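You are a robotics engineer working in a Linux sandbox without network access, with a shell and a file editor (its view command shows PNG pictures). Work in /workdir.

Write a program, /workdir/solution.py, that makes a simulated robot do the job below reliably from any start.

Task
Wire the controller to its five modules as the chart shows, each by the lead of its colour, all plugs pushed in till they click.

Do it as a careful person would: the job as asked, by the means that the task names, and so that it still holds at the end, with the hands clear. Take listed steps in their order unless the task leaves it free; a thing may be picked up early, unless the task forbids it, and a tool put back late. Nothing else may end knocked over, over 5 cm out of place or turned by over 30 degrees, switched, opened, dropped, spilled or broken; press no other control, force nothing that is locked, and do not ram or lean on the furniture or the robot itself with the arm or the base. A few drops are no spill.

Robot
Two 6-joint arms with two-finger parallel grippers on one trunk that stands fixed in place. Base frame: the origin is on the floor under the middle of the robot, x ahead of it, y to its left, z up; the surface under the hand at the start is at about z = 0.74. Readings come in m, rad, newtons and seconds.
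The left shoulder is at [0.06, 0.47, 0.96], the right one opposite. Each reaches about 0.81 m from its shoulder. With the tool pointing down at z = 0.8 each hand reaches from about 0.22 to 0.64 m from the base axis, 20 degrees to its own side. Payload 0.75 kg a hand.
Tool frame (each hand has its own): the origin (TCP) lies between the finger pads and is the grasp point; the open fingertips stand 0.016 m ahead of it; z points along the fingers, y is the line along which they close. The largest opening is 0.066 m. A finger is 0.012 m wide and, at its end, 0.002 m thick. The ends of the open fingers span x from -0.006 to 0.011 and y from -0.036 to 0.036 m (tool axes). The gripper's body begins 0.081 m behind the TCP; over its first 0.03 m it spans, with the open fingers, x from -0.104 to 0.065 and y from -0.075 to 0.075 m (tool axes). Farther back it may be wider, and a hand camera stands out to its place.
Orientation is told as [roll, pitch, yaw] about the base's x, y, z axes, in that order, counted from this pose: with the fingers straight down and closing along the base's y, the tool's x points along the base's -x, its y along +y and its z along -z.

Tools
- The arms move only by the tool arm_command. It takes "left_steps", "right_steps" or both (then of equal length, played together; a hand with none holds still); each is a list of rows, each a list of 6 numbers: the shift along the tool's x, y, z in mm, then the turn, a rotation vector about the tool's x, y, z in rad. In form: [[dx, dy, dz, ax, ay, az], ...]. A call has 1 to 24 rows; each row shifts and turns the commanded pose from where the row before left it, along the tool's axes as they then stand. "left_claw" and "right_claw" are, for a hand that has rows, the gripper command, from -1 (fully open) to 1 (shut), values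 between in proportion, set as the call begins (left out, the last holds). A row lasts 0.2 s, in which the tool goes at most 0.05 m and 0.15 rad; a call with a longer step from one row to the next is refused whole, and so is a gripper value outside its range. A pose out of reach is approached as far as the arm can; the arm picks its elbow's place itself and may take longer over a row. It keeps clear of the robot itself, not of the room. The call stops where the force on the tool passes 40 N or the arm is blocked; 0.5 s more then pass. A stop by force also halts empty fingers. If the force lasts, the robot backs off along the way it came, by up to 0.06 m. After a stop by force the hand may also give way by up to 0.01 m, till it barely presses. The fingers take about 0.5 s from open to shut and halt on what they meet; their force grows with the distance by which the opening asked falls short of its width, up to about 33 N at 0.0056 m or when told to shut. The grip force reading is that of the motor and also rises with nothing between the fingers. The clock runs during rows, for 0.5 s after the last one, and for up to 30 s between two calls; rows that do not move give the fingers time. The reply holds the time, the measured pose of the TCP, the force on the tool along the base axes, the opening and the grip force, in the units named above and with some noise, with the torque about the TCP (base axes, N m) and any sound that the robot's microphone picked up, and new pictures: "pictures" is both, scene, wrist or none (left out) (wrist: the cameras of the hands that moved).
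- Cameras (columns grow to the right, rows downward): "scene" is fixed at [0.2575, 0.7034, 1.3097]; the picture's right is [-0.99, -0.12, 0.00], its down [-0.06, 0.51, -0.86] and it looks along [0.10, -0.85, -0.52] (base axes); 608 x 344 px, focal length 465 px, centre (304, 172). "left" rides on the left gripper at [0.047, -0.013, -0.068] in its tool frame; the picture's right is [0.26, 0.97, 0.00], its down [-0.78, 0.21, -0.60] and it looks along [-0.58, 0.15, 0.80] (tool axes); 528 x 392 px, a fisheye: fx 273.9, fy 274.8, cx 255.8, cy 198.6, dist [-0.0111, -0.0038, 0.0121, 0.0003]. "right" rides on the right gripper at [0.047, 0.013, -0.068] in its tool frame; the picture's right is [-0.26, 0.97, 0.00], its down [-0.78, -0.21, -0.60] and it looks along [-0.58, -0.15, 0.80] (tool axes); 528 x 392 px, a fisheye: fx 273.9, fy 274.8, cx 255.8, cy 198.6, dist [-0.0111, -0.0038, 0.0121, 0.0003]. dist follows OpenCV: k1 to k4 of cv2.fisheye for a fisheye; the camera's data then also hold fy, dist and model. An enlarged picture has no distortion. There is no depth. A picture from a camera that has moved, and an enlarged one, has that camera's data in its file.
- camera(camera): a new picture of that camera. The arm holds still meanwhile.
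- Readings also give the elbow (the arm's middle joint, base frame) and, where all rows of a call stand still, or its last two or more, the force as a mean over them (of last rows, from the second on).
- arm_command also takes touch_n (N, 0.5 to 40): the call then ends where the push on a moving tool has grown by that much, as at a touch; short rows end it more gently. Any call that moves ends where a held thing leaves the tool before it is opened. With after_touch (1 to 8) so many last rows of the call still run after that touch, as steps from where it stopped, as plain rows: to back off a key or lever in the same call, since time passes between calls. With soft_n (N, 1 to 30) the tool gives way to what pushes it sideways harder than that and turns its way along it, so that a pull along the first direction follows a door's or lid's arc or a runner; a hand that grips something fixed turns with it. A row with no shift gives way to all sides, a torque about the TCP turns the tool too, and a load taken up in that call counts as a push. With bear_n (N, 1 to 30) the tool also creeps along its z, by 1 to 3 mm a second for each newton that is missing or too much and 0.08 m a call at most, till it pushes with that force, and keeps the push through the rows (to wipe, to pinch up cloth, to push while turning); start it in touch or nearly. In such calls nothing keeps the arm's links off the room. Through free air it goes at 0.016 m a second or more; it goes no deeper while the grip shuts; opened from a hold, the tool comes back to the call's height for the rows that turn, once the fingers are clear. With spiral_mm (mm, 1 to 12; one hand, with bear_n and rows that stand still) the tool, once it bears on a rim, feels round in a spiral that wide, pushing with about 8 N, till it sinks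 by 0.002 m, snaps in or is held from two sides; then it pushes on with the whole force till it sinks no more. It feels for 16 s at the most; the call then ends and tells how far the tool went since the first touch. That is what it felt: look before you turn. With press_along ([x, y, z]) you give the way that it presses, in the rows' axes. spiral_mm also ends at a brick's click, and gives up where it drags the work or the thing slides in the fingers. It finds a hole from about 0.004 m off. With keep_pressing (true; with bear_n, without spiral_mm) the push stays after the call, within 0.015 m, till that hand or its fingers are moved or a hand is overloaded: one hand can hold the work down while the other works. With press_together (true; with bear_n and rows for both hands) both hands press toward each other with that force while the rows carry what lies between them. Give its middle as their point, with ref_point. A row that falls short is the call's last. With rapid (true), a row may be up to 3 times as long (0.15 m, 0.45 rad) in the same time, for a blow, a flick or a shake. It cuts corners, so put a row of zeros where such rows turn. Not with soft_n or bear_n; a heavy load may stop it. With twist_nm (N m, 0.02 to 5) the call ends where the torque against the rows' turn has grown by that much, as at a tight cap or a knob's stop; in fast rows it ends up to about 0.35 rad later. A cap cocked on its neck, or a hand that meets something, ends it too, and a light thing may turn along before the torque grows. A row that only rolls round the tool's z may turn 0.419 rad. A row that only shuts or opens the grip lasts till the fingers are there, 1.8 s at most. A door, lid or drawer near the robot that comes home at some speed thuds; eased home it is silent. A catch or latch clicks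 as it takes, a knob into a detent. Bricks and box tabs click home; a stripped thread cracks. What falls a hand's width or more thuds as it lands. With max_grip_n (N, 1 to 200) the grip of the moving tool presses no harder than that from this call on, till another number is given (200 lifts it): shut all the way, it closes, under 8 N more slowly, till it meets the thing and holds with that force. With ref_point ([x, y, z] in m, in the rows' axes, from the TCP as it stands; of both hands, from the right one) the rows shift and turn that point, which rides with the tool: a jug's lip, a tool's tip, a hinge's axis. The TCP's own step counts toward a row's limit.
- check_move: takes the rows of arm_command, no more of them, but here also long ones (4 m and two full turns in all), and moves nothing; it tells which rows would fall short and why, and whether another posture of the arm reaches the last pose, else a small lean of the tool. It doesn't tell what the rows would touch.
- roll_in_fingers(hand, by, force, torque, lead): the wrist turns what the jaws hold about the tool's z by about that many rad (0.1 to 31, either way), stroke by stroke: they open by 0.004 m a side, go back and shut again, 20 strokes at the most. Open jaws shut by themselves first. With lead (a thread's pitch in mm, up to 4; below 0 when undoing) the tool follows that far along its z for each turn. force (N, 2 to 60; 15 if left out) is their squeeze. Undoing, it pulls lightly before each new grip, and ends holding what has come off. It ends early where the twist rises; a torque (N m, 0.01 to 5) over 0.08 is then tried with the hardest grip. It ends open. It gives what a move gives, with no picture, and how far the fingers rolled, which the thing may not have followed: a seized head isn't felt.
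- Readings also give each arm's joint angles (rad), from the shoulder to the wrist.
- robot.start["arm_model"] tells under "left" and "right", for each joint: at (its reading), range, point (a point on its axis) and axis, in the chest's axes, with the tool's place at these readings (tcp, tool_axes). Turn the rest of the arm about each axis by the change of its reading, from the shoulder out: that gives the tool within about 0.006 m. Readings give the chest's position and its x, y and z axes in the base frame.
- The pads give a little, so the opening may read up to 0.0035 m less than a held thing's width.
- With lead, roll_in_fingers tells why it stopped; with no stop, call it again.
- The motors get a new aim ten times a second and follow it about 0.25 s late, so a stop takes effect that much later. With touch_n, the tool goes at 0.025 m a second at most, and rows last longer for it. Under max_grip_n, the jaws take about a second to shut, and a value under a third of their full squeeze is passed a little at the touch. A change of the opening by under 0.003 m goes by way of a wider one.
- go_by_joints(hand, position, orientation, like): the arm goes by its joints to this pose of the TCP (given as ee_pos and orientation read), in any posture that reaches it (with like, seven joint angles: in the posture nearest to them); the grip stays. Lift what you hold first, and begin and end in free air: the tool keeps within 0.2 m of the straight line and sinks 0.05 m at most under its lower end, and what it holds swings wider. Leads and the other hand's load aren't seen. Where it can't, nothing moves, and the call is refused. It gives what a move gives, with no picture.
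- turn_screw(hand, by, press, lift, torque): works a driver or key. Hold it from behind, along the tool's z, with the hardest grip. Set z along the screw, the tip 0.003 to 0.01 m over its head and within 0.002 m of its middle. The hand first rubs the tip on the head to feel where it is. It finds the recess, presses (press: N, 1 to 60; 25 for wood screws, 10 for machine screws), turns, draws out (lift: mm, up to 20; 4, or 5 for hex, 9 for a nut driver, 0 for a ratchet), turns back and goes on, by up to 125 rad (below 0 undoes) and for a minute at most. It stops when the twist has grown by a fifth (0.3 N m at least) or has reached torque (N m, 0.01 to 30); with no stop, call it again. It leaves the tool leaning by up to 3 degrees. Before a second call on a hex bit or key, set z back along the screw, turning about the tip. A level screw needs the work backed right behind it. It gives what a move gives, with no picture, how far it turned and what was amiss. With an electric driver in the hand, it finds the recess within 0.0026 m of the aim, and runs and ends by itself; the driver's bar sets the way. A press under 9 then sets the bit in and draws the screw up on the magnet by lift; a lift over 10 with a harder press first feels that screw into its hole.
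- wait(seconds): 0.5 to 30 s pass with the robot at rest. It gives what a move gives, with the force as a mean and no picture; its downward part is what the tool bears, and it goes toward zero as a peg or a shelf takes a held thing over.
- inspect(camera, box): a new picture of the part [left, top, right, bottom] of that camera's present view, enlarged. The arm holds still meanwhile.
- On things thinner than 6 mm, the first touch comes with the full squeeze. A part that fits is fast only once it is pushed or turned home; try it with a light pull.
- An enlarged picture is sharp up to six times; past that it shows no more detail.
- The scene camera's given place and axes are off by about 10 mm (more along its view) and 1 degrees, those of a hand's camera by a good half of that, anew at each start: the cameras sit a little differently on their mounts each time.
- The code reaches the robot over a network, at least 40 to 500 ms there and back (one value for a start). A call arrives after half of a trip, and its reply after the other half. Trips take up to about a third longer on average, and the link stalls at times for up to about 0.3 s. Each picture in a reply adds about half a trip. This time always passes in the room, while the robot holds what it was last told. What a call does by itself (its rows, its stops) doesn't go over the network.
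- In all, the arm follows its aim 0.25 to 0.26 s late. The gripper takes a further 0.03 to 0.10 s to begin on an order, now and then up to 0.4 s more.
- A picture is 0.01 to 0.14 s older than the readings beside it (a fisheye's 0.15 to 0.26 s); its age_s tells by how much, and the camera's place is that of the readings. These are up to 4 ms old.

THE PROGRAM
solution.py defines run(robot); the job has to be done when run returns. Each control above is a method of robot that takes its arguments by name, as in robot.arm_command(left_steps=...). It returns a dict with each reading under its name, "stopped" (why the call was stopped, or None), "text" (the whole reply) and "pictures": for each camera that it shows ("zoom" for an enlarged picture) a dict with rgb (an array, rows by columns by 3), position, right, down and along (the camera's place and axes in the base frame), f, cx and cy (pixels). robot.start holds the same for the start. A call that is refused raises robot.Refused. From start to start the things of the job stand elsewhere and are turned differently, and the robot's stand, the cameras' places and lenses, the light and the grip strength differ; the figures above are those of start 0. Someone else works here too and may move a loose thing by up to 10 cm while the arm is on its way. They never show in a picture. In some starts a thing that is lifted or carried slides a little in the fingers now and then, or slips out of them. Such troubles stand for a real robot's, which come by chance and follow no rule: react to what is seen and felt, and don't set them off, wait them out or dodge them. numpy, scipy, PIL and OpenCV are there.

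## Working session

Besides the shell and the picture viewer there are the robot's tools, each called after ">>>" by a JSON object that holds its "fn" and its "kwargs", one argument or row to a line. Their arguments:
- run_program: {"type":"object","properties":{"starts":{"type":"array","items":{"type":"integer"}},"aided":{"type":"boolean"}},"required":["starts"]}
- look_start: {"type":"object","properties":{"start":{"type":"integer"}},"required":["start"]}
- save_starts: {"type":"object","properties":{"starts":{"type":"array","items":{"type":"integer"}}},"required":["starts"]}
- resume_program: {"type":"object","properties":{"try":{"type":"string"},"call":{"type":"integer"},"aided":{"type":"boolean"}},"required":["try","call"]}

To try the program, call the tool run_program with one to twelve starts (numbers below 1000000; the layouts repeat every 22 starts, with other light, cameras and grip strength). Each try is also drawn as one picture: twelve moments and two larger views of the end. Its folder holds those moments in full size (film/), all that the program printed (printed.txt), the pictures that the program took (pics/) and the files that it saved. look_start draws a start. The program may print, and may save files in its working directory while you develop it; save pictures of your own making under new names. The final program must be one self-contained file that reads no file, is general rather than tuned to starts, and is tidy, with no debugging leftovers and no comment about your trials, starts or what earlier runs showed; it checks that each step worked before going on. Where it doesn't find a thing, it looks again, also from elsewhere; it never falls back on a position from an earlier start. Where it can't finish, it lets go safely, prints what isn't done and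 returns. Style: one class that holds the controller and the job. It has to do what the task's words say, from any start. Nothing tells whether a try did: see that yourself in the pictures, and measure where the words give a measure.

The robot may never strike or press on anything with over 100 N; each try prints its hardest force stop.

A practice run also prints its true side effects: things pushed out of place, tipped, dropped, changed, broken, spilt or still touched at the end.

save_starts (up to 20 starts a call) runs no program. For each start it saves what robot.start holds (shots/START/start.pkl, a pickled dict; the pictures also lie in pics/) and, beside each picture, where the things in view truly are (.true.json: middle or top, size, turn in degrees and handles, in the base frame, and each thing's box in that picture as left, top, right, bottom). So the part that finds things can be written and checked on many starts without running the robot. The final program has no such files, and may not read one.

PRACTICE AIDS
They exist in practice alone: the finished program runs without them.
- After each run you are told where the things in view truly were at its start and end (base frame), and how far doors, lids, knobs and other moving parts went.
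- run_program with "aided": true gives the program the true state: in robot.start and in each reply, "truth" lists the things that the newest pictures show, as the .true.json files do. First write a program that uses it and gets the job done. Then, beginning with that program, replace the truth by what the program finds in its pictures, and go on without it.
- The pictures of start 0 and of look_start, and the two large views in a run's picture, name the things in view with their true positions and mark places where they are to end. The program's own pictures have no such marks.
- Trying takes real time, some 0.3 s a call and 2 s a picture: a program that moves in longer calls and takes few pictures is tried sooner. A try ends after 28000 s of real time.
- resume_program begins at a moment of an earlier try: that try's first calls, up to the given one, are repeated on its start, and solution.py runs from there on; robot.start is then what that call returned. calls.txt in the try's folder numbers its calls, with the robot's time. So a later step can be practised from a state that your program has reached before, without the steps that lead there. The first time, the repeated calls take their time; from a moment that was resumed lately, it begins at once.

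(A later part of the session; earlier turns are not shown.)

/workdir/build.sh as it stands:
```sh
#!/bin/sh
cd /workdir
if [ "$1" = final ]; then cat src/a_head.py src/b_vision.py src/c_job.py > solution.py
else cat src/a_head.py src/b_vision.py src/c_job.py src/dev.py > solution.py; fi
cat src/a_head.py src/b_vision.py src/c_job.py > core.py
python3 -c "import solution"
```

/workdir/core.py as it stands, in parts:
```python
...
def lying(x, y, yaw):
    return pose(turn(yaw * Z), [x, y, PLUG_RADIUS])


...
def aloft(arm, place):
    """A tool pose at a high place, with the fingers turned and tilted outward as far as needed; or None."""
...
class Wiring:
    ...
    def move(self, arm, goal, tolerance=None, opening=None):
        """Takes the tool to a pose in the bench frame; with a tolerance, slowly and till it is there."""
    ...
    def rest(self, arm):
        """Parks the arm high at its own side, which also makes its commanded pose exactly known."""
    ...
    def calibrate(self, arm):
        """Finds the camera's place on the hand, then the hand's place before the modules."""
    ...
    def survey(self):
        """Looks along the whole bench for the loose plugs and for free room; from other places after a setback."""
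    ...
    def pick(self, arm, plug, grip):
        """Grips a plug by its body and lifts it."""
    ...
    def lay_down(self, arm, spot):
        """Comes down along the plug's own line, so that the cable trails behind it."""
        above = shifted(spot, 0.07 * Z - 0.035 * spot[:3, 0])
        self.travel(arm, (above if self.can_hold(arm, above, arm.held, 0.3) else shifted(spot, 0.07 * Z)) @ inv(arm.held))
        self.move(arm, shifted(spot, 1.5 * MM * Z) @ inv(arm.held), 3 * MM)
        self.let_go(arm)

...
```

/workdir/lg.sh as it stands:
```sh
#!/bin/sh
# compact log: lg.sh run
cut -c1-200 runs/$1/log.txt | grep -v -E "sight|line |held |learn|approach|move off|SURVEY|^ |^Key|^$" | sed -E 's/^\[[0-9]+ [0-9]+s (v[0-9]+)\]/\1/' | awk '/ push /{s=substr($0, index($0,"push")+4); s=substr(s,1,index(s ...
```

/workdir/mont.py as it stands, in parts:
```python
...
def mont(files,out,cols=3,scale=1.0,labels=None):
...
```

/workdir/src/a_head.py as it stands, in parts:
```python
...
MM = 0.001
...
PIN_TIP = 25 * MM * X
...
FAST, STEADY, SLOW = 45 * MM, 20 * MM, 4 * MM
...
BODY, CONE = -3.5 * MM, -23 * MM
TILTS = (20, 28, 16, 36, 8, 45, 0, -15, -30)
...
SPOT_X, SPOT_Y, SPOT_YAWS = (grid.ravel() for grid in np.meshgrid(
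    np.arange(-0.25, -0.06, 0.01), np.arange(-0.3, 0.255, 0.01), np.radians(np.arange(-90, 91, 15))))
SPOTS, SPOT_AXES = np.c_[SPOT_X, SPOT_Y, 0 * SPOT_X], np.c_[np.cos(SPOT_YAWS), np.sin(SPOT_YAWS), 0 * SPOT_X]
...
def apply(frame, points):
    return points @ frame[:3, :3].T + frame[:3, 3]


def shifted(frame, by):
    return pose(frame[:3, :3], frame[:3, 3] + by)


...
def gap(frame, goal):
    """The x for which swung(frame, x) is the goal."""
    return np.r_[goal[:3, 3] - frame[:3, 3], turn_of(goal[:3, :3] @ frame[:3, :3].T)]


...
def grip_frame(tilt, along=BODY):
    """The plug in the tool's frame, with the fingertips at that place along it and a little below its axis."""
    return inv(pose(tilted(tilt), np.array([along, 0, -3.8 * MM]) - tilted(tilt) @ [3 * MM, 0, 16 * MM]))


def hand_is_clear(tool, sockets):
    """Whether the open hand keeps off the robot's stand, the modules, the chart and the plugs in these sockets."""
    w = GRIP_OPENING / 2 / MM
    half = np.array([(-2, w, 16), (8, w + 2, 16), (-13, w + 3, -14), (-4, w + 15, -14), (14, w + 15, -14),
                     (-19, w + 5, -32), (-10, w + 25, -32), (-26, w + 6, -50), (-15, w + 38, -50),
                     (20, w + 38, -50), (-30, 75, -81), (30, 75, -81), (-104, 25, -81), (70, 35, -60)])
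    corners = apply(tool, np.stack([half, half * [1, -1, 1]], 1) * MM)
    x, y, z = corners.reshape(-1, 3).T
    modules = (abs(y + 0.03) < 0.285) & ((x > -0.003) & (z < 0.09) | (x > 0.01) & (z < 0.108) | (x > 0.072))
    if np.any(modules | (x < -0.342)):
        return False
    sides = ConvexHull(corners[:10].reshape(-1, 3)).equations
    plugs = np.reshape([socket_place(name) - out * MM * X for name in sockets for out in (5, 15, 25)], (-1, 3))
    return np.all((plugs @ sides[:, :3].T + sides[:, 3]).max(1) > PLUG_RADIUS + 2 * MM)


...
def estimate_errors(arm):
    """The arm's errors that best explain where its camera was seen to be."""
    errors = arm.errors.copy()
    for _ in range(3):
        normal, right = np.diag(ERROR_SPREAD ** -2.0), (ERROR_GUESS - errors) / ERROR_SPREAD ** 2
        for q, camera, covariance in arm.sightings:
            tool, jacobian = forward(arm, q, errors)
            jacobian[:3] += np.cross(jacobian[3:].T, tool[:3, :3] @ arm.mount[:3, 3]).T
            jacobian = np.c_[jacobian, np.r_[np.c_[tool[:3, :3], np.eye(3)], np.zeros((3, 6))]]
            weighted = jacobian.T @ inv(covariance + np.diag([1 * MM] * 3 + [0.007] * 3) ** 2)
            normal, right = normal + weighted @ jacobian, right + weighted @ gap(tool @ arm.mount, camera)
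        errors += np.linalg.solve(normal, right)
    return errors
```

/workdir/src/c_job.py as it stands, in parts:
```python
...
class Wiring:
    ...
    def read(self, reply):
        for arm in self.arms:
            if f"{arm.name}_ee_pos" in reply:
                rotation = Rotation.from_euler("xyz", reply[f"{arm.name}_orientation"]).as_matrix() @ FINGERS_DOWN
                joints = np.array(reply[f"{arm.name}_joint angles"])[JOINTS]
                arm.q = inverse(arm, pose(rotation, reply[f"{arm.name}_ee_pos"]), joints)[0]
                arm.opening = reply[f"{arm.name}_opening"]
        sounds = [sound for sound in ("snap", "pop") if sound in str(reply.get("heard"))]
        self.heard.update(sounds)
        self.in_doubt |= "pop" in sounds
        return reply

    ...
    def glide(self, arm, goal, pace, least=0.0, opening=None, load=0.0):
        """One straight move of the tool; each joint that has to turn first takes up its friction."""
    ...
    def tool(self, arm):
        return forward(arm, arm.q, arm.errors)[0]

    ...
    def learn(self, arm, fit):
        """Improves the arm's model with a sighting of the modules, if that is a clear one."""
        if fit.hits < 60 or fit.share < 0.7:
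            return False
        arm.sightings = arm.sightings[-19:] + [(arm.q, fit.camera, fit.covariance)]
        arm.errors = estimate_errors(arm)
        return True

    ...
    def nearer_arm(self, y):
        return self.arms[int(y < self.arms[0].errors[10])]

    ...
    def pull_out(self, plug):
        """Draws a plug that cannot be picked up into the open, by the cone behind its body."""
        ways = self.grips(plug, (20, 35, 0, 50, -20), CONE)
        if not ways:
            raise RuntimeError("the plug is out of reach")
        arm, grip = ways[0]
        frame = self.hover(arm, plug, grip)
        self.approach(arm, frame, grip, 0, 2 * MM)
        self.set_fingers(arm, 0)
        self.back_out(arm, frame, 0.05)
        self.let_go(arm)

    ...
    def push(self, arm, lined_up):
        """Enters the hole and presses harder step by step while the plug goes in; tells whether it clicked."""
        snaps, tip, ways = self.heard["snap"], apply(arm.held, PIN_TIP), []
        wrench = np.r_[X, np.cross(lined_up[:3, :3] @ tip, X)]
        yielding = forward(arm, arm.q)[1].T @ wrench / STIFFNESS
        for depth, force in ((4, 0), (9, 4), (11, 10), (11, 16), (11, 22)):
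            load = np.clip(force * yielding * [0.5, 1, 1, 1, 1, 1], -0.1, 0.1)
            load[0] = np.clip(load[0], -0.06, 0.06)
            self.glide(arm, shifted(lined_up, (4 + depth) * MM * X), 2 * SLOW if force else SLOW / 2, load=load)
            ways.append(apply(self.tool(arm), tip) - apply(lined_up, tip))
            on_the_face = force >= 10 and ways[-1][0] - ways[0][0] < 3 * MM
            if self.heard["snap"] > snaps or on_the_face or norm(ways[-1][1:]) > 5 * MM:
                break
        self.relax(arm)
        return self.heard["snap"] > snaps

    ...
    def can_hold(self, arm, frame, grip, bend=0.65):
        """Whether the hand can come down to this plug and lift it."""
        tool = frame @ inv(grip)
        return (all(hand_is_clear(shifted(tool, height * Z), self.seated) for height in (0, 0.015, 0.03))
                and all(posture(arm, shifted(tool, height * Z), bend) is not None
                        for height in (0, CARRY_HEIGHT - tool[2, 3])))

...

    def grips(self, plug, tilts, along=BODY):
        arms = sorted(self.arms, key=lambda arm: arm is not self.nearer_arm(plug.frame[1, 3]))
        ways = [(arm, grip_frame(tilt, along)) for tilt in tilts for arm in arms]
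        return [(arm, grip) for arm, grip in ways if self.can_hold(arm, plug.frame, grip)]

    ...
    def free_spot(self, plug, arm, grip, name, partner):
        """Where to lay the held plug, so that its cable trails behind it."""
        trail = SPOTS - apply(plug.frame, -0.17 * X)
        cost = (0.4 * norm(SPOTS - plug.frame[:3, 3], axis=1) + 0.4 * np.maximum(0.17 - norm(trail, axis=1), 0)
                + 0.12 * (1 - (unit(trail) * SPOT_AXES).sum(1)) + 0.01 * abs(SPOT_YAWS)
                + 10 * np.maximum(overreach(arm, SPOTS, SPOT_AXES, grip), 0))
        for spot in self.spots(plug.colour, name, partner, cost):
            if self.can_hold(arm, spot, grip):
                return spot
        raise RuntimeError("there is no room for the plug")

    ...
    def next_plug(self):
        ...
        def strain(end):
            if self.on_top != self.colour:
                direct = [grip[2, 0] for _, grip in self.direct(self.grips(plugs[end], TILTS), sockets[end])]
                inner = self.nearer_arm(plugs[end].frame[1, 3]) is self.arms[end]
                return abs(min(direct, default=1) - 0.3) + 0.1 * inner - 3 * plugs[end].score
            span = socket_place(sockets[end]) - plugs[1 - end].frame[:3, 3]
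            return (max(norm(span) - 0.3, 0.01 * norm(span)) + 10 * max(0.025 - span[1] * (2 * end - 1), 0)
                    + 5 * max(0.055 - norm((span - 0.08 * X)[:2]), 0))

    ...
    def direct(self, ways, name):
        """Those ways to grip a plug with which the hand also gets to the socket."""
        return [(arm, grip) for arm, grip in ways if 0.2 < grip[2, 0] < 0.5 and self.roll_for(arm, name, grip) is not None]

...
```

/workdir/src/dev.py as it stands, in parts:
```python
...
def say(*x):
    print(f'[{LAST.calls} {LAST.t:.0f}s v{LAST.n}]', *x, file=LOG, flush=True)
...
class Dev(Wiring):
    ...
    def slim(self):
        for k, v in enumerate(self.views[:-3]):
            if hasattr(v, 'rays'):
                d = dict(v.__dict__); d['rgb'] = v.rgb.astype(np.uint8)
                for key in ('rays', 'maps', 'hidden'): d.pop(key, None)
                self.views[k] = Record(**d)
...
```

```bash
cd /workdir && python3 - <<'EOF'
p='src/c_job.py';s=open(p).read()
s=s.replace('''            if self.can_hold(arm, spot, grip):
                return spot
''','''            if self.can_hold(arm, spot, grip) and (not name or self.direct(self.grips(spot, TILTS[:2]), name)):
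                return spot
''')
s=s.replace('''    def grips(self, plug, tilts, along=BODY):
        arms = sorted(self.arms, key=lambda arm: arm is not self.nearer_arm(plug.frame[1, 3]))
        ways = [(arm, grip_frame(tilt, along)) for tilt in tilts for arm in arms]
        return [(arm, grip) for arm, grip in ways if self.can_hold(arm, plug.frame, grip)]''','''    def grips(self, frame, tilts, along=BODY):
        arms = sorted(self.arms, key=lambda arm: arm is not self.nearer_arm(frame[1, 3]))
        ways = [(arm, grip_frame(tilt, along)) for tilt in tilts for arm in arms]
        return [(arm, grip) for arm, grip in ways if self.can_hold(arm, frame, grip)]''')
s=s.replace("self.grips(plug, ","self.grips(plug.frame, ").replace("self.grips(plugs[end], ","self.grips(plugs[end].frame, ")
s=s.replace('''        for depth, force in ((4, 0), (9, 4), (11, 10), (11, 16), (11, 22)):
            load = np.clip(force * yielding * [0.5, 1, 1, 1, 1, 1], -0.1, 0.1)
            load[0] = np.clip(load[0], -0.06, 0.06)
            self.glide(arm, shifted(lined_up, (4 + depth) * MM * X), 2 * SLOW if force else SLOW / 2, load=load)
            ways.append(apply(self.tool(arm), tip) - apply(lined_up, tip))
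            on_the_face = force >= 10 and ways[-1][0] - ways[0][0] < 3 * MM
            if self.heard["snap"] > snaps or on_the_face or norm(ways[-1][1:]) > 5 * MM:
                break
''','''        for _ in range(3):
            self.glide(arm, shifted(lined_up, 8 * MM * X), SLOW / 2)
            entry = apply(self.tool(arm), tip) - apply(lined_up, tip)
            if norm(entry[1:]) < 1 * MM:
                break
        for depth, force in ((9, 4), (11, 10), (11, 16), (11, 22)):
            load = np.clip(force * yielding * [0.5, 1, 1, 1, 1, 1], -0.1, 0.1)
            load[0] = np.clip(load[0], -0.06, 0.06)
            self.glide(arm, shifted(lined_up, (4 + depth) * MM * X), 2 * SLOW, load=load)
            way = apply(self.tool(arm), tip) - apply(lined_up, tip)
            on_the_face = force >= 10 and way[0] - entry[0] < 3 * MM
            if self.heard["snap"] > snaps or on_the_face or norm(way[1:]) > 4.5 * MM:
                break
''').replace('snaps, tip, ways = self.heard["snap"], apply(arm.held, PIN_TIP), []','snaps, tip = self.heard["snap"], apply(arm.held, PIN_TIP)')
s=s.replace('''        sounds = [sound for sound in ("snap", "pop") if sound in str(reply.get("heard"))]
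        self.heard.update(sounds)
        self.in_doubt |= "pop" in sounds''','''        sounds = {sound: str(reply.get("heard")).count(sound) for sound in ("snap", "pop")}
        self.heard.update(sounds)
        self.in_doubt |= sounds["pop"] > 0''')
s=s.replace('''        if fit.hits < 60 or fit.share < 0.7:
            return False''','''        known = len(arm.sightings) > 3
        if fit.hits < 60 or fit.share < 0.7 or known and norm(gap(self.tool(arm) @ arm.mount, fit.camera)[:3]) > 10 * MM:
            return False''')
open(p,'w').write(s)
p='src/a_head.py';s=open(p).read()
s=s.replace("x < -0.342","x < -0.348").replace("np.arange(-0.25, -0.06, 0.01)","np.arange(-0.24, -0.06, 0.01)")
open(p,'w').write(s)
EOF
sh build.sh; grep -h "learn.*True" runs/016_*/log.txt | grep -v -E "v[0-9]\]" | cut -c1-120; timeout 300 python3 t29.py | grep -E "^(10|17|20) "
```

```text
[176 324s v52]    learn left True 61 0.87 [  7.3  11.3 -10.6] [-2.1 -0.  -1.3]
[435 790s v126]    learn left True 143 0.73 [ -2.5 -14.4   1.9] [ 1.4 -0.   1.8]
[546 987s v155]    learn left True 181 0.73 [-8.3  9.5  1.6] [-1.2 -0.7 -1.4]
[535 1012s v153]    learn left True 176 0.73 [-2.8 -8.9 -0.2] [ 1.  -0.4  1.1]
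[393 597s v114]    learn left True 174 0.73 [-1.  -9.5  0.9] [ 1.1 -0.1  1.3]
[643 1075s v159]    learn left True 137 0.75 [ -3.4 -17.3   1.7] [ 1.7 -0.2  2.1]
[675 1128s v167]    learn left True 77 0.75 [ 9.3  8.9 -4.6] [-1.8  0.7 -1.1]
[782 1303s v192]    learn left True 72 0.71 [ 9.6  9.4 -3. ] [-1.6  0.9 -1.3]
[246 398s v67]    learn left True 65 0.71 [ -3.4 -12.1   6.3] [1.8 0.3 1.3]
[443 666s v128]    learn left True 157 0.72 [-2.7 -8.5 -0.3] [ 1.  -0.4  0.9]
[470 711s v135]    learn left True 157 0.72 [-2.8 -7.5 -0.1] [ 0.9 -0.3  0.8]
[577 871s v167]    learn left True 175 0.72 [-2.6 -9.5  0.2] [ 1.2 -0.2  1.2]
[612 917s v181]    learn left True 84 0.72 [10.   6.5 -3.3] [-1.2  0.9 -1.1]
[657 977s v193]    learn left True 175 0.72 [-3.4 -7.1 -0. ] [ 0.8 -0.4  0.9]
[671 999s v198]    learn left True 143 0.7 [ -4.  -10.9   1.8] [ 1.  -0.3  1.4]
10 -0.01 |gl^(-160,40,-45) BUTT IN2 |wr^(-240,170,60) w>(-120,70,45) SENS IN1 |br^(-160,-70,45) VALV OUT3 |rr^(-160,-40,45) MOTO OUT2 |yl^(-160,-110,-45) OUT1 LAMP 3s
17 -0.01 |gl^(-190,40,-45) BUTT IN2 |wr^(-210,160,45) w>(-140,80,60) SENS IN1 |br^(-190,-70,45) VALV OUT3 |rr^(-160,-40,45) MOTO OUT2 |yl^(-160,-110,-45) OUT1 LAMP 4s
20 0.14 |wl^(-220,70,-45) SENS w>(-210,80,-30) IN1/28 |rl^(-160,-170,-45) OUT2 MOTO |br^(-160,-70,45) VALV OUT3 |yl^(-160,-210,-45) OUT1/16 LAMP |gl^(-160,40,-45) BUTT IN2 4s
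```

>>> {"fn": "run_program", "kwargs": {
  "starts": [3,4,9,17,0,6]
}}

```text
start 3: the program ran to its end; ended at 315 s after 178 calls; force stops 0; side effects: none; picture: runs/018_start3/film.png
truly, at the start (base frame, m): green lead middle [0.334, 0.046, 0.743]; green plug middle [0.44, 0.09, 0.747], turned -81.0 degrees; green plug middle [0.448, 0.036, 0.747], turned -81.0 degrees; white lead middle [0.325, -0.121, 0.744]; white plug middle [0.441, -0.104, 0.747], turned -95.0 degrees; white plug middle [0.431, -0.155, 0.747], turned -97.0 degrees; black lead middle [0.327, -0.196, 0.746]; black plug middle [0.435, -0.235, 0.747], turned -124.0 degrees; black plug middle [0.406, -0.279, 0.747], turned -125.0 degrees; yellow lead middle [0.275, 0.164, 0.743]; yellow plug middle [0.387, 0.189, 0.747], turned -91.0 degrees; yellow plug middle [0.386, 0.135, 0.747], turned -91.0 degrees; red lead middle [0.276, -0.042, 0.743]; red plug middle [0.383, -0.001, 0.747], turned -83.0 degrees; red plug middle [0.39, -0.055, 0.747], turned -83.0 degrees; divider disc middle [0.348, -0.43, 0.747], turned -90.0 degrees
truly, at the end (base frame, m): green lead middle [0.334, 0.046, 0.743]; green plug middle [0.44, 0.09, 0.747], turned -81.0 degrees; green plug middle [0.448, 0.036, 0.747], turned -81.0 degrees; white lead middle [0.324, -0.011, 0.762]; white plug middle [0.168, -0.097, 0.694], turned 45.0 degrees; white plug middle [0.508, 0.07, 0.782], turned -88.0 degrees; black lead middle [0.343, -0.173, 0.743]; black plug middle [0.43, -0.229, 0.748], turned -134.0 degrees; black plug middle [0.409, -0.278, 0.748], turned -145.0 degrees; yellow lead middle [0.275, 0.164, 0.743]; yellow plug middle [0.387, 0.189, 0.747], turned -91.0 degrees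; yellow plug middle [0.386, 0.135, 0.747], turned -91.0 degrees; red lead middle [0.276, -0.042, 0.743]; red plug middle [0.383, -0.001, 0.747], turned -83.0 degrees; red plug middle [0.39, -0.055, 0.747], turned -83.0 degrees; divider disc middle [0.348, -0.43, 0.747], turned -90.0 degrees
dev cap
seated 1 {'snap': 1, 'pop': 0} setbacks 5 459s

start 4: the program ran to its end; ended at 228 s after 146 calls; force stops 0; side effects: none; picture: runs/018_start4/film.png
truly, at the start (base frame, m): green lead middle [0.307, 0.135, 0.744]; green plug middle [0.422, 0.151, 0.747], turned -97.0 degrees; green plug middle [0.415, 0.097, 0.747], turned -95.0 degrees; white lead middle [0.282, -0.124, 0.743]; white plug middle [0.39, -0.09, 0.747], turned -84.0 degrees; white plug middle [0.395, -0.142, 0.747], turned -92.0 degrees; black lead middle [0.308, -0.193, 0.744]; black plug middle [0.422, -0.196, 0.747], turned -104.0 degrees; black plug middle [0.407, -0.25, 0.747], turned -107.0 degrees; yellow lead middle [0.352, 0.277, 0.743]; yellow plug middle [0.466, 0.293, 0.747], turned -96.0 degrees; yellow plug middle [0.46, 0.239, 0.747], turned -96.0 degrees; red lead middle [0.318, 0.067, 0.744]; red plug middle [0.424, 0.039, 0.747], turned -118.0 degrees; red plug middle [0.407, -0.014, 0.747], turned -122.0 degrees; divider disc middle [0.348, -0.38, 0.747], turned -90.0 degrees
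truly, at the end (base frame, m): green lead middle [0.311, 0.216, 0.753]; green plug middle [0.508, 0.255, 0.782], turned -90.0 degrees; green plug middle [0.161, 0.178, 0.663], turned 64.0 degrees; white lead middle [0.282, -0.124, 0.743]; white plug middle [0.39, -0.09, 0.747], turned -84.0 degrees; white plug middle [0.395, -0.142, 0.747], turned -92.0 degrees; black lead middle [0.308, -0.193, 0.744]; black plug middle [0.422, -0.196, 0.747], turned -104.0 degrees; black plug middle [0.407, -0.25, 0.747], turned -107.0 degrees; yellow lead middle [0.352, 0.277, 0.743]; yellow plug middle [0.466, 0.293, 0.747], turned -96.0 degrees; yellow plug middle [0.46, 0.239, 0.747], turned -96.0 degrees; red lead middle [0.328, 0.078, 0.743]; red plug middle [0.433, 0.045, 0.748], turned -124.0 degrees; red plug middle [0.407, -0.013, 0.748], turned -126.0 degrees; divider disc middle [0.348, -0.38, 0.747], turned -90.0 degrees
dev cap
seated 1 {'snap': 1, 'pop': 0} setbacks 5 307s

start 9: the program ran to its end; ended at 647 s after 456 calls; force stops 0; side effects: none; picture: runs/018_start9/film.png
truly, at the start (base frame, m): green lead middle [0.384, 0.214, 0.743]; green plug middle [0.497, 0.196, 0.747], turned -113.0 degrees; green plug middle [0.476, 0.146, 0.747], turned -113.0 degrees; white lead middle [0.299, 0.004, 0.743]; white plug middle [0.413, -0.011, 0.747], turned -111.0 degrees; white plug middle [0.393, -0.062, 0.747], turned -111.0 degrees; black lead middle [0.266, -0.141, 0.743]; black plug middle [0.377, -0.11, 0.747], turned -88.0 degrees; black plug middle [0.379, -0.164, 0.747], turned -88.0 degrees; yellow lead middle [0.282, 0.26, 0.744]; yellow plug middle [0.395, 0.279, 0.747], turned -94.0 degrees; yellow plug middle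 [0.392, 0.225, 0.748], turned -94.0 degrees; red lead middle [0.353, 0.095, 0.743]; red plug middle [0.467, 0.096, 0.747], turned -103.0 degrees; red plug middle [0.455, 0.043, 0.747], turned -103.0 degrees; top cover middle [0.433, -0.305, 0.747], turned -90.0 degrees
truly, at the end (base frame, m): green lead middle [0.404, 0.216, 0.763]; green plug middle [0.507, 0.305, 0.783], turned -88.0 degrees; green plug middle [0.507, 0.13, 0.781], turned -90.0 degrees; white lead middle [0.399, 0.205, 0.758]; white plug middle [0.508, 0.24, 0.782], turned -90.0 degrees; white plug middle [0.506, 0.17, 0.781], turned -91.0 degrees; black lead middle [0.402, -0.041, 0.757]; black plug middle [0.507, 0.01, 0.781], turned -91.0 degrees; yellow lead middle [0.409, -0.015, 0.761]; yellow plug middle [0.507, 0.09, 0.781], turned -90.0 degrees; red lead middle [0.414, -0.066, 0.763]; red plug middle [0.508, 0.05, 0.782], turned -89.0 degrees; lamp core middle [0.343, -0.405, 0.752], turned -90.0 degrees; divider disc middle [0.348, -0.33, 0.747], turned -90.0 degrees; lamp core middle [0.348, -0.465, 0.752], turned -90.0 degrees; orange lens middle [0.423, -0.39, 0.755], turned -90.0 degrees
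seated 10 {'snap': 10, 'pop': 0} setbacks 0 1019s

start 17: the program ran to its end; ended at 1169 s after 659 calls; force stops 0; side effects: none; picture: runs/018_start17/film.png
truly, at the start (base frame, m): green lead middle [0.289, 0.084, 0.744]; green plug middle [0.401, 0.104, 0.748], turned -88.0 degrees; green plug middle [0.4, 0.052, 0.747], turned -93.0 degrees; white lead middle [0.308, -0.14, 0.743]; white plug middle [0.418, -0.107, 0.747], turned -87.0 degrees; white plug middle [0.42, -0.162, 0.747], turned -87.0 degrees; black lead middle [0.332, -0.306, 0.743]; black plug middle [0.439, -0.263, 0.747], turned -82.0 degrees; black plug middle [0.446, -0.317, 0.747], turned -82.0 degrees; yellow lead middle [0.336, 0.143, 0.743]; yellow plug middle [0.416, 0.226, 0.747], turned -59.0 degrees; yellow plug middle [0.445, 0.179, 0.747], turned -59.0 degrees; red lead middle [0.304, -0.016, 0.743]; red plug middle [0.416, 0.011, 0.747], turned -90.0 degrees; red plug middle [0.416, -0.043, 0.747], turned -90.0 degrees; top cover middle [0.433, -0.405, 0.747], turned -90.0 degrees
truly, at the end (base frame, m): green lead middle [0.405, 0.119, 0.763]; green plug middle [0.508, 0.205, 0.782], turned -90.0 degrees; green plug middle [0.508, 0.03, 0.782], turned -89.0 degrees; white lead middle [0.397, 0.097, 0.762]; white plug middle [0.506, 0.14, 0.78], turned -91.0 degrees; white plug middle [0.507, 0.07, 0.781], turned -89.0 degrees; black lead middle [0.399, -0.133, 0.76]; black plug middle [0.508, -0.09, 0.782], turned -91.0 degrees; black plug middle [0.508, -0.158, 0.782], turned -91.0 degrees; yellow lead middle [0.336, 0.143, 0.743]; yellow plug middle [0.416, 0.226, 0.748], turned -59.0 degrees; yellow plug middle [0.445, 0.179, 0.747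], turned -59.0 degrees; red lead middle [0.307, -0.037, 0.751]; red plug middle [0.507, -0.051, 0.781], turned -73.0 degrees; red plug middle [0.163, -0.022, 0.653], turned 107.0 degrees; divider disc middle [0.348, -0.43, 0.747], turned -90.0 degrees
dev cap
seated 7 {'snap': 7, 'pop': 0} setbacks 5 1598s

start 0: the program ran to its end; ended at 542 s after 278 calls; force stops 0; side effects: none; picture: runs/018_start0/film.png
truly, at the start (base frame, m): green lead middle [0.272, 0.111, 0.743]; green plug middle [0.382, 0.143, 0.747], turned -87.0 degrees; green plug middle [0.385, 0.089, 0.747], turned -87.0 degrees; white lead middle [0.28, -0.12, 0.745]; white plug middle [0.392, -0.094, 0.747], turned -86.0 degrees; white plug middle [0.391, -0.147, 0.747], turned -91.0 degrees; black lead middle [0.352, -0.089, 0.744]; black plug middle [0.465, -0.058, 0.747], turned -87.0 degrees; black plug middle [0.463, -0.113, 0.747], turned -88.0 degrees; yellow lead middle [0.37, 0.191, 0.743]; yellow plug middle [0.478, 0.167, 0.747], turned -109.0 degrees; yellow plug middle [0.461, 0.116, 0.747], turned -109.0 degrees; red lead middle [0.333, -0.039, 0.744]; red plug middle [0.411, 0.047, 0.747], turned -58.0 degrees; red plug middle [0.441, 0.0, 0.747], turned -57.0 degrees; top cover middle [0.433, -0.355, 0.747], turned -90.0 degrees
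truly, at the end (base frame, m): green lead middle [0.272, 0.107, 0.743]; green plug middle [0.382, 0.142, 0.747], turned -80.0 degrees; green plug middle [0.385, 0.089, 0.747], turned -87.0 degrees; white lead middle [0.399, 0.147, 0.762]; white plug middle [0.508, 0.19, 0.782], turned -90.0 degrees; white plug middle [0.508, 0.12, 0.782], turned -89.0 degrees; black lead middle [0.351, -0.164, 0.751]; black plug middle [0.223, -0.088, 0.748], turned 20.0 degrees; black plug middle [0.508, -0.108, 0.782], turned -90.0 degrees; yellow lead middle [0.37, 0.191, 0.743]; yellow plug middle [0.478, 0.167, 0.747], turned -109.0 degrees; yellow plug middle [0.461, 0.116, 0.747], turned -109.0 degrees; red lead middle [0.33, -0.063, 0.743]; red plug middle [0.414, 0.036, 0.748], turned -46.0 degrees; red plug middle [0.416, -0.022, 0.748], turned -37.0 degrees; divider disc middle [0.348, -0.38, 0.747], turned -90.0 degrees
dev cap
seated 3 {'snap': 3, 'pop': 0} setbacks 5 717s

start 6: the program ran to its end; ended at 692 s after 343 calls; force stops 0; side effects: none; picture: runs/018_start6/film.png
truly, at the start (base frame, m): green lead middle [0.267, 0.116, 0.744]; green plug middle [0.371, 0.176, 0.748], turned -73.0 degrees; green plug middle [0.381, 0.094, 0.748], turned -83.0 degrees; white lead middle [0.258, -0.046, 0.743]; white plug middle [0.36, 0.006, 0.747], turned -77.0 degrees; white plug middle [0.373, -0.046, 0.747], turned -77.0 degrees; black lead middle [0.375, -0.068, 0.743]; black plug middle [0.484, -0.024, 0.747], turned -111.0 degrees; black plug middle [0.465, -0.074, 0.747], turned -111.0 degrees; yellow lead middle [0.376, 0.156, 0.744]; yellow plug middle [0.463, 0.231, 0.747], turned -64.0 degrees; yellow plug middle [0.489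, 0.181, 0.747], turned -64.0 degrees; red lead middle [0.366, 0.112, 0.744]; red plug middle [0.481, 0.135, 0.748], turned -91.0 degrees; red plug middle [0.475, 0.082, 0.747], turned -88.0 degrees; divider disc middle [0.348, -0.33, 0.747], turned -90.0 degrees
truly, at the end (base frame, m): green lead middle [0.334, 0.197, 0.744]; green plug middle [0.422, 0.138, 0.748], turned 66.0 degrees; green plug middle [0.38, 0.095, 0.749], turned 18.0 degrees; white lead middle [0.37, 0.197, 0.749]; white plug middle [0.448, 0.291, 0.748], turned -12.0 degrees; white plug middle [0.302, 0.017, 0.748], turned 161.0 degrees; black lead middle [0.42, -0.07, 0.757]; black plug middle [0.507, 0.011, 0.781], turned -91.0 degrees; black plug middle [0.507, -0.058, 0.781], turned -90.0 degrees; yellow lead middle [0.345, 0.144, 0.747]; yellow plug middle [0.478, 0.284, 0.748], turned -52.0 degrees; yellow plug middle [0.276, -0.038, 0.748], turned 164.0 degrees; red lead middle [0.415, -0.066, 0.761]; red plug middle [0.508, 0.05, 0.782], turned -90.0 degrees; red plug middle [0.508, -0.182, 0.782], turned -90.0 degrees; lamp core middle [0.343, -0.405, 0.752], turned -90.0 degrees
dev cap
seated 5 {'snap': 5, 'pop': 1} setbacks 5 1063s
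```

```bash
cd /workdir && sed -i 's/learn|approach/learn|aloft|approach/' lg.sh && for s in 3 4 0 6 17; do echo "== $s"; ./lg.sh 018_start$s | cut -c1-220; done; grep aloft runs/018_start4/log.txt | cut -c1-120; ls runs/018_start4/pics | grep scene | head -20; cat > scn.py <<'EOF'
# python3 scn.py run first:last [cols] [scale]
import sys,glob,cv2,mont
fs=sorted(glob.glob(f'runs/{sys.argv[1]}/pics/*_scene.png'));a,b=map(int,sys.argv[2].split(':'))
mont.mont([cv2.imread(f) for f in fs[a:b+1]],'tmp/m.png',int(sys.argv[3]) if len(sys.argv)>3 else 4,float(sys.argv[4]) if len(sys.argv)>4 else 0.78,[f.split('/')[-1] for f in fs[a:b+1]])
EOF
python3 scn.py 018_start4 0:7
```

```text
== 3

v10 HANDLE white (-92,-145,7 yaw -8) IN 1 wbryg 0 pick right 20 closed 0.0135 LIFT (-240,170,8 yaw 30) SETBACK the socket is out of reach with this grip lay (-120,-160,8 yaw -15)
v17 HANDLE white (-121,-148,7 yaw -17) IN 1 wbryg 1 pick right 28 closed 0.0135............. HEARD snap..
v31 HANDLE white (-164,5,7 yaw 41) SENSOR wbryg 0 pick left 20 SETBACK the plug is not where it was seen
v36 HANDLE white (-160,3,7 yaw 40) SENSOR wbryg 1 pick left 20 SETBACK the plug is not where it was seen SETBACK no white plug was found
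v45 HANDLE white (-162,5,7 yaw 41) SENSOR wbryg 3 pick left 28 SETBACK the plug is not where it was seen Traceback (most recent call last):
v46 END ['IN 1'] {'snap': 1, 'pop': 0} 459s real, 58s cpu
== 4

v12 HANDLE green (-100,110,7 yaw -8) BUTTON gwbry 0 pick left 20 closed 0.0133 LIFT (-160,80,8 yaw -45).. HEARD snap.. SETBACK no green plug was found
v27 HANDLE green (-186,199,8 yaw 31) IN 2 gwbry 1 pick left 20 SETBACK the plug is not where it was seen
v32 HANDLE green (-180,201,8 yaw 31) IN 2 gwbry 2 PULL SETBACK the plug is not where it was seen
v37 HANDLE green (-181,200,9 yaw 31) IN 2 gwbry 4 pick left 28 SETBACK the plug is not where it was seen
v42 HANDLE green (-182,200,8 yaw 30) IN 2 gwbry 5 PULL SETBACK the plug is not where it was seen Traceback (most recent call last):
v43 END ['BUTTON'] {'snap': 1, 'pop': 0} 307s real, 41s cpu
== 0

v10 HANDLE white (-131,-188,7 yaw -0) IN 1 wbryg 0 pick right 20 closed 0.0133 LIFT (-230,80,8 yaw 30) lay (-210,0,8 yaw 60)
v17 HANDLE white (-211,-1,8 yaw 60) IN 1 wbryg 0 pick left 20 closed 0.0133.... HEARD snap..
v28 HANDLE white (-7,91,7 yaw 169) SENSOR wbryg 0 PULL SETBACK the plug is out of reach SETBACK no white plug was found
v36 HANDLE white (-88,43,8 yaw 60) SENSOR wbryg 3 pick left 28 SETBACK the plug is not where it was seen
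v41 HANDLE white (-307,25,7 yaw 133) SENSOR wbryg 4 pick right 36 closed 0.0132 lay (-240,130,8 yaw 75)
v48 HANDLE white (-240,132,8 yaw 80) SENSOR wbryg 4 pick left 28 closed 0.0134.... HEARD snap..
v58 HANDLE black (-60,-153,8 yaw 1) VALVE wbryg 0 pick right 20 closed 0.0133 LIFT (-180,-70,8 yaw 45).. HEARD snap..
v68 HANDLE black (-300,-127,8 yaw 110) OUT 3 wbryg 0 PULL SETBACK the plug is out of reach
v73 HANDLE black (-99,283,8 yaw 10) OUT 3 wbryg 2 PULL SETBACK the plug is not where it was seen Traceback (most recent call last):
v75 END ['IN 1', 'SENSOR', 'VALVE'] {'snap': 3, 'pop': 0} 717s real, 93s cpu
== 6

v10 HANDLE white (-161,-83,7 yaw 13) SENSOR wbryg 0 pick left 20 closed 0.0134 LIFT (-190,-50,8 yaw -45).. HEARD snap..
v20 HANDLE white (-278,34,8 yaw -91) IN 1 wbryg 0 PULL SETBACK the plug is out of reach
v24 HANDLE white (-7,149,7 yaw -160) IN 1 wbryg 2 PULL SETBACK the plug is out of reach
v28 HANDLE white (-277,34,8 yaw -91) IN 1 wbryg 4 PULL SETBACK the plug is out of reach
v32 HANDLE black (-58,-164,7 yaw -21) VALVE brygw 0 pick right 20 closed 0.0132 LIFT (-160,-60,8 yaw 45).. HEARD snap..
v42 HANDLE black (-244,-147,8 yaw 69) OUT 3 brygw 0 pick right 20 closed 0.0134.... HEARD snap..
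v52 HANDLE red (-41,45,7 yaw -1) OUT 2 brygw 0 pick left 20 closed 0.0134 LIFT (-160,-210,8 yaw -45).. HEARD snap..
v63 HANDLE red (-252,-126,7 yaw -81) MOTOR brygw 0 pick right 20 closed 0.0132.. HEARD snap..
v73 HANDLE yellow (-60,140,7 yaw 24) OUT 1 rbygw 0 pick left 20 closed 0.0137 SETBACK the fingers did not close on the plug alone
v79 HANDLE yellow (-61,142,8 yaw 23) OUT 1 rbygw 1 pick left 20 closed 0.0139 LIFT (-170,-220,8 yaw -45) HEARD pop in hand failed [12, 11, 10, 12, 15, 10] 0.0134 SETBACK the plug does not sit in the fingers as it should 
v84 END ['MOTOR', 'OUT 2', 'OUT 3', 'SENSOR', 'VALVE'] {'snap': 5, 'pop': 1} 1063s real, 83s cpu
== 17

v10 HANDLE green (-121,113,7 yaw 1) BUTTON gwbry 0 pick left 20 closed 0.0134 LIFT (-160,80,8 yaw -45).. HEARD snap..
v20 HANDLE green (-236,150,7 yaw -97) IN 2 gwbry 0 pick left 20 closed 0.0136.... HEARD snap..
v30 HANDLE white (-102,-152,7 yaw 2) IN 1 gwbry 0 pick right 20 closed 0.0134 LIFT (-200,150,8 yaw 45) lay (-200,70,8 yaw 60)
v37 HANDLE white (-296,80,8 yaw 71) SENSOR gwbry 0 PULL SETBACK the plug is out of reach
v41 HANDLE white (-202,69,7 yaw 60) IN 1 gwbry 2 PULL closed 0.0064
v46 HANDLE white (-227,28,8 yaw 61) IN 1 gwbry 3 pick left 28 closed 0.0134.. HEARD snap..
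v56 HANDLE white (-290,86,7 yaw 120) SENSOR gwbry 0 pick right 28 closed 0.0134 lay (-210,140,8 yaw 60)
v63 HANDLE white (-210,142,7 yaw 71) SENSOR gwbry 0 pick left 20 closed 0.0134.. HEARD snap..
v73 HANDLE black (-76,-306,7 yaw 9) VALVE wgbry 0 pick right 20 closed 0.0136 LIFT (-180,-80,8 yaw 45).. HEARD snap..
v83 HANDLE black (-270,-180,8 yaw 123) OUT 3 gwbry 0 pick right 20 closed 0.0134.. HEARD snap..
v93 HANDLE red (-116,17,7 yaw 18) OUT 2 bgwry 0 pick left 20 closed 0.0136 LIFT (-240,-150,8 yaw -45)...... SETBACK something holds the plug back lay (-140,30,8 yaw 30)
v110 HANDLE red (-142,22,7 yaw 19) OUT 2 gwbry 1 pick left 20 closed 0.0134....................... SETBACK a pose is out of reach lay (-150,-10,8 yaw 0)
v128 HANDLE red (-153,-13,7 yaw 0) OUT 2 gwbry 2 PULL closed 0.0069
v133 HANDLE red (-201,-16,7 yaw 1) OUT 2 gwbry 3 pick left 20 closed 0.0136................ HEARD snap.. SETBACK no red plug was found
v153 HANDLE red (-6,-43,8 yaw -159) MOTOR gwbry 1 PULL SETBACK the plug is out of reach Traceback (most recent call last):
v153 END ['BUTTON', 'IN 1', 'IN 2', 'OUT 2', 'OUT 3', 'SENSOR', 'VALVE'] {'snap': 7, 'pop': 0} 1598s real, 106s cpu
[44 67s v15]    aloft (-203,97,180 yaw 164) 26 [-0.6  0.3 -1.5] [3.0, -4.7, -1.1]
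[46 69s v15]    aloft (-203,97,300 yaw 164) 36 [ 2.1 -1.6 -1. ] [-0.3, 0.7, -3.3]
[48 72s v15]    aloft (-203,97,420 yaw 164) 45 [ 0.8 -0.7 -1.7] [1.0, 0.0, -2.9]
[50 74s v15]    aloft (-203,97,540 yaw 164) 55 [-1.1 -1.5  0.4] [-0.1, 4.4, -5.3]
[52 76s v15]    aloft (-160,80,540 yaw 165) 55 [-0.9  0.4  0.6] [-1.8, 5.4, -5.4]
[54 78s v15]    aloft (-160,80,470 yaw 165) 49 [-1.1 -1.6 -1.5] [2.3, -5.2, 4.2]
[56 82s v15]    aloft (-273,193,310 yaw 164) 36 [-0.2  0.3 -2. ] [1.4, -3.6, 1.6]
000_scene.json
000_scene.png
054_scene.json
054_scene.png
056_scene.json
056_scene.png
058_scene.json
058_scene.png
060_scene.json
060_scene.png
062_scene.json
062_scene.png
064_scene.json
064_scene.png
066_scene.json
066_scene.png
```

View /workdir/tmp/m.png

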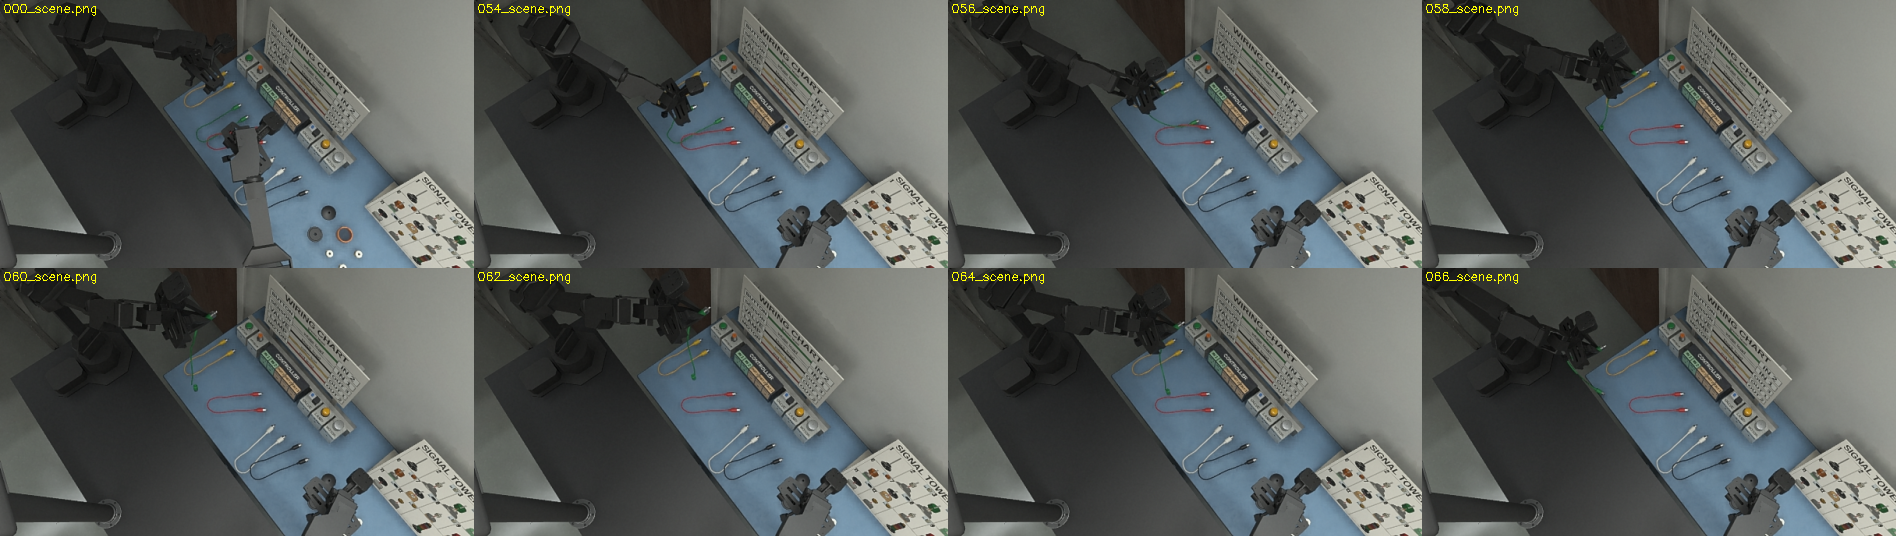

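```bash
cd /workdir && cat core.py src/dev.py > solution.py && cat >> solution.py <<'EOF'
def run(robot):
    global LOG
    LOG=open('log.txt','w');job=Dev(robot)
    for a in job.arms: job.rest(a)
    for a in job.arms: job.calibrate(a)
    job.survey()
    def tell(arm,colour,note):
        th=robot.camera(camera='scene')['truth'];h=job.tool(arm)@arm.held
        ps=[t for t in th if t['name']==colour+' plug']
        base=h[:3,3]-arm.errors[9:]
        ps=[t for t in ps if norm(np.array(t['centre'])-base)>0.04]
        say(note,'held',h[:3,3]*1000,'axis',np.round(h[:3,0],2).tolist(),*[f"far {(np.array(t['centre'])+arm.errors[9:])*1000} d {(np.array(t['centre'])-base)*1000} yaw {t['yaw']+90} tilt {t['tilt']}" for t in ps])
    for colour,end,y in (('yellow',1,0.15),('black',0,-0.22),('green',0,0.08)):
        plug=sorted((p for p in job.loose if p.colour==colour),key=lambda p:p.frame[1,3])[end]
        arm,grip=job.grips(plug.frame,TILTS)[0]
        job.pick(arm,plug,grip)
        for z in (0.2,0.3,0.4,0.48): job.move(arm,aloft(arm,np.array([-0.17,y,z])));tell(arm,colour,'up')
        for z in (0.44,0.41,0.38,0.35): job.move(arm,aloft(arm,np.array([-0.11,y,z])));tell(arm,colour,'down')
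        side=2*end-1
        for x,dy,z in ((-0.15,0,0.31),(-0.19,0.01,0.26),(-0.21,0.03,0.2),(-0.18,0.06,0.14)):
            job.move(arm,aloft(arm,np.array([x,y+side*dy,z])));tell(arm,colour,'lay')
        job.lay_down(arm,lying(-0.11,y+side*0.07,0));job.rest(arm)
        job.survey()
    job.views += [None] * 3; job.slim()
    pickle.dump((job.views[:-3], job.arms), open('views.pkl', 'wb'))
EOF
python3 -c "import solution"; sed -n '/v93\] HANDLE/,/v128\] SURVEY/p' runs/018_start17/log.txt | grep -E "push|line|SETB|off" | cut -c1-150 | head -50
```

```text
[387 711s v98]    line tip [-20.7   0.   -5.5] corr [ 0.2 -0.1 -0.5] hole 9 22 held [-1.8 -0.2 14.7] 19 29
[391 720s v98]    move off [ 1.8 -2.6  4.1] tries 4
[392 720s v99]    line tip [-5.4  2.8 -4. ] corr [ 0.7 -0.2  0. ] hole 7 30 held [-1.7 -0.3 14.7] 19 28
[396 727s v99]    move off [-0.7  1.4 -0.4] tries 4
[397 727s v100]    line tip [-3.3 -1.2  0.3] corr [ 0.8 -0.2 -0.2] hole 8 28 held [-1.7 -0.3 14.7] 19 29
[401 733s v100]    move off [ 1.9 -2.6  3.4] tries 4
[402 733s v101]    line tip [-5.4  2.9 -3.9] corr [ 1.3 -0.2 -0.4] hole 7 30 held [-1.6 -0.3 14.6] 20 27
[406 740s v101]    move off [ 0.5 -1.8  0.5] tries 4
[407 740s v102]    line tip [-4.5  2.1 -0.5] corr [ 1.3 -0.2 -0.4] NOHOLE held [-1.6 -0.3 14.6] 19 28
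[408 743s v102]    push [-1.5 -1.  -2.1] [ 0.3  0.5 -0.5] F [-9.5, 9.9, 0.9]
[409 745s v102]    push [ 1.  -2.6 -1.6] [ 0.4  0.3 -0.3] F [-6.6, 4.8, 0.0]
[410 747s v102]    push [ 0.9 -0.2 -2.2] [ 0.5  0.4 -0.3] F [3.0, -6.6, -2.7]
[411 749s v102]    push [ 5.  -0.9 -0.6] [ 0.3  0.6 -0.4] F [-16.4, 13.4, 3.4]
[412 751s v102]    push [ 7.7 -2.2 -3.9] [ 0.1  0.5 -0.2] F [-24.5, 16.9, 1.6]
[413 752s v102]    push [ 7.8 -2.6 -4.2] [ 0.1  0.4 -0.1] F [6.1, -8.5, 0.4]
[418 760s v103]    line tip [-5.5  1.3  1. ] corr [ 1.3 -0.2 -0.4] NOHOLE held [-1.1 -0.4 13.6] 18 27
[422 767s v103]    move off [ 0.6 -0.6 -1.3] tries 4
[423 767s v104]    line tip [-4.5  0.9  1.5] corr [ 1.2 -0.2 -0.4] NOHOLE held [-1.2 -0.3 13.8] 17 30
[427 773s v104]    move off [ 1.3 -1.4  1.2] tries 4
[428 773s v105]    line tip [-5.3  1.7 -1.3] corr [ 1.3 -0.1 -0.3] hole 11 31 held [-1.2 -0.3 13.8] 17 26
[432 780s v105]    move off [ 0.6 -2.4  1.9] tries 4
[433 780s v106]    line tip [-4.7  2.6 -2.5] corr [ 1.3 -0.2 -0.6] hole 8 30 held [-1.1 -0.3 13.8] 17 25
[433 780s v106] SETBACK something holds the plug back
[469 844s v115]    line tip [-22.5  -0.1  -6.2] corr [ 0.4 -0.2 -0.3] hole 11 24 held [-1.  -0.1 13.6] 19 30
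[473 853s v115]    move off [ 2.2 -1.5  2.1] tries 4
[474 853s v116]    line tip [-6.   1.7 -2.4] corr [ 0.7 -0.2 -0.2] hole 10 33 held [-0.9 -0.2 13.5] 19 25
[477 856s v117]    line tip [-4.6 -0.2  0.3] corr [ 1.  -0.3 -0. ] hole 9 30 held [-0.9 -0.2 13.4] 19 28
[478 860s v117]    push [-1.8 -2.2 -3. ] [ 0.1  0.4 -0.4] F [-10.2, 9.5, 1.6]
[479 862s v117]    push [-1.3 -1.9 -3.2] [ 0.2  0.5 -0.3] F [-9.8, 8.4, -0.1]
[480 864s v117]    push [ 1.3 -2.8  1.6] [ 0.  -0.  -0.1] F [0.1, -3.4, -2.9]
[481 866s v117]    push [ 1.5 -3.9  1.1] [-0.   0.2 -0.6] F [-13.8, 9.3, 4.6]
[482 868s v117]    push [ 1.8 -7.5 -4.1] [-0.3  0.3 -1. ] F [-23.5, 12.5, 3.8]
[483 870s v117]    push [-0.2 -6.5 -7.2] [ 0.1  0.7 -1. ] F [2.7, -3.6, -1.2]
[488 876s v118]    line tip [-5.1  1.4  1. ] corr [ 1.  -0.3 -0. ] NOHOLE held [-0.2 -0.3 12.3] 18 26
[491 880s v119]    line tip [-4.5  0.3 -0.9] corr [ 0.8 -0.3 -0.6] hole 12 33 held [-0.3 -0.3 12.3] 17 29
[492 883s v119]    push [ 0.  -0.2 -4.2] [ 0.6  0.4 -0. ] F [-8.7, 10.2, 1.5]
[493 885s v119]    push [ 0.6 -2.7 -0.1] [-0.1  0.2 -0.2] F [3.2, -5.8, -3.6]
[494 887s v119]    push [ 0.4 -3.  -0. ] [ 0.2 -0.  -0.7] F [-9.0, 7.2, 2.1]
[495 889s v119]    push [ 0.5 -5.7 -2. ] [-0.1  0.4 -0.8] F [-11.9, 6.5, 0.7]
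[496 890s v119]    push [-0.2 -6.  -3.7] [ 0.1  0.4 -0.9] F [5.1, -6.8, 0.3]
[501 898s v119]    move off [-1.5  0.3 -3.5] tries 4
[502 898s v120]    line tip [-2.5  0.   5. ] corr [ 0.7 -0.3 -0.5] NOHOLE held [-0.3 -0.3 12.3] 17 28
[504 901s v121]    line tip [-3.7  0.4  1.5] corr [ 0.7 -0.3 -0.5] NOHOLE held [-0.3 -0.3 12.4] 17 29
[505 904s v121]    push [ 0.1 -0.8 -6.2] [ 0.4  0.5 -0.1] F [-9.0, 9.7, 0.8]
[506 906s v121]    push [ 0.4  1.4 -5.5] [ 0.4  0.6 -0.2] F [6.7, -9.6, -3.3]
[507 908s v121]    push [ 1.  -0.1 -1.4] [ 0.1  0.5 -0.1] F [-2.0, 0.4, -5.5]
[508 910s v121]    push [ 5.3 -0.9 -2.7] [ 0.6  0.4 -0.4] F [-19.8, 15.3, 2.7]
[509 912s v121]    push [ 6.6 -2.2 -5.3] [ 0.   0.4 -0.1] F [-12.2, 2.4, 2.8]
[510 914s v121]    push [ 7.  -2.7 -6.4] [-0.2  0.1 -0.2] F [2.1, -2.3, 0.5]
[515 923s v121]    move off [ 0.6 -1.   0.9] tries 4
```

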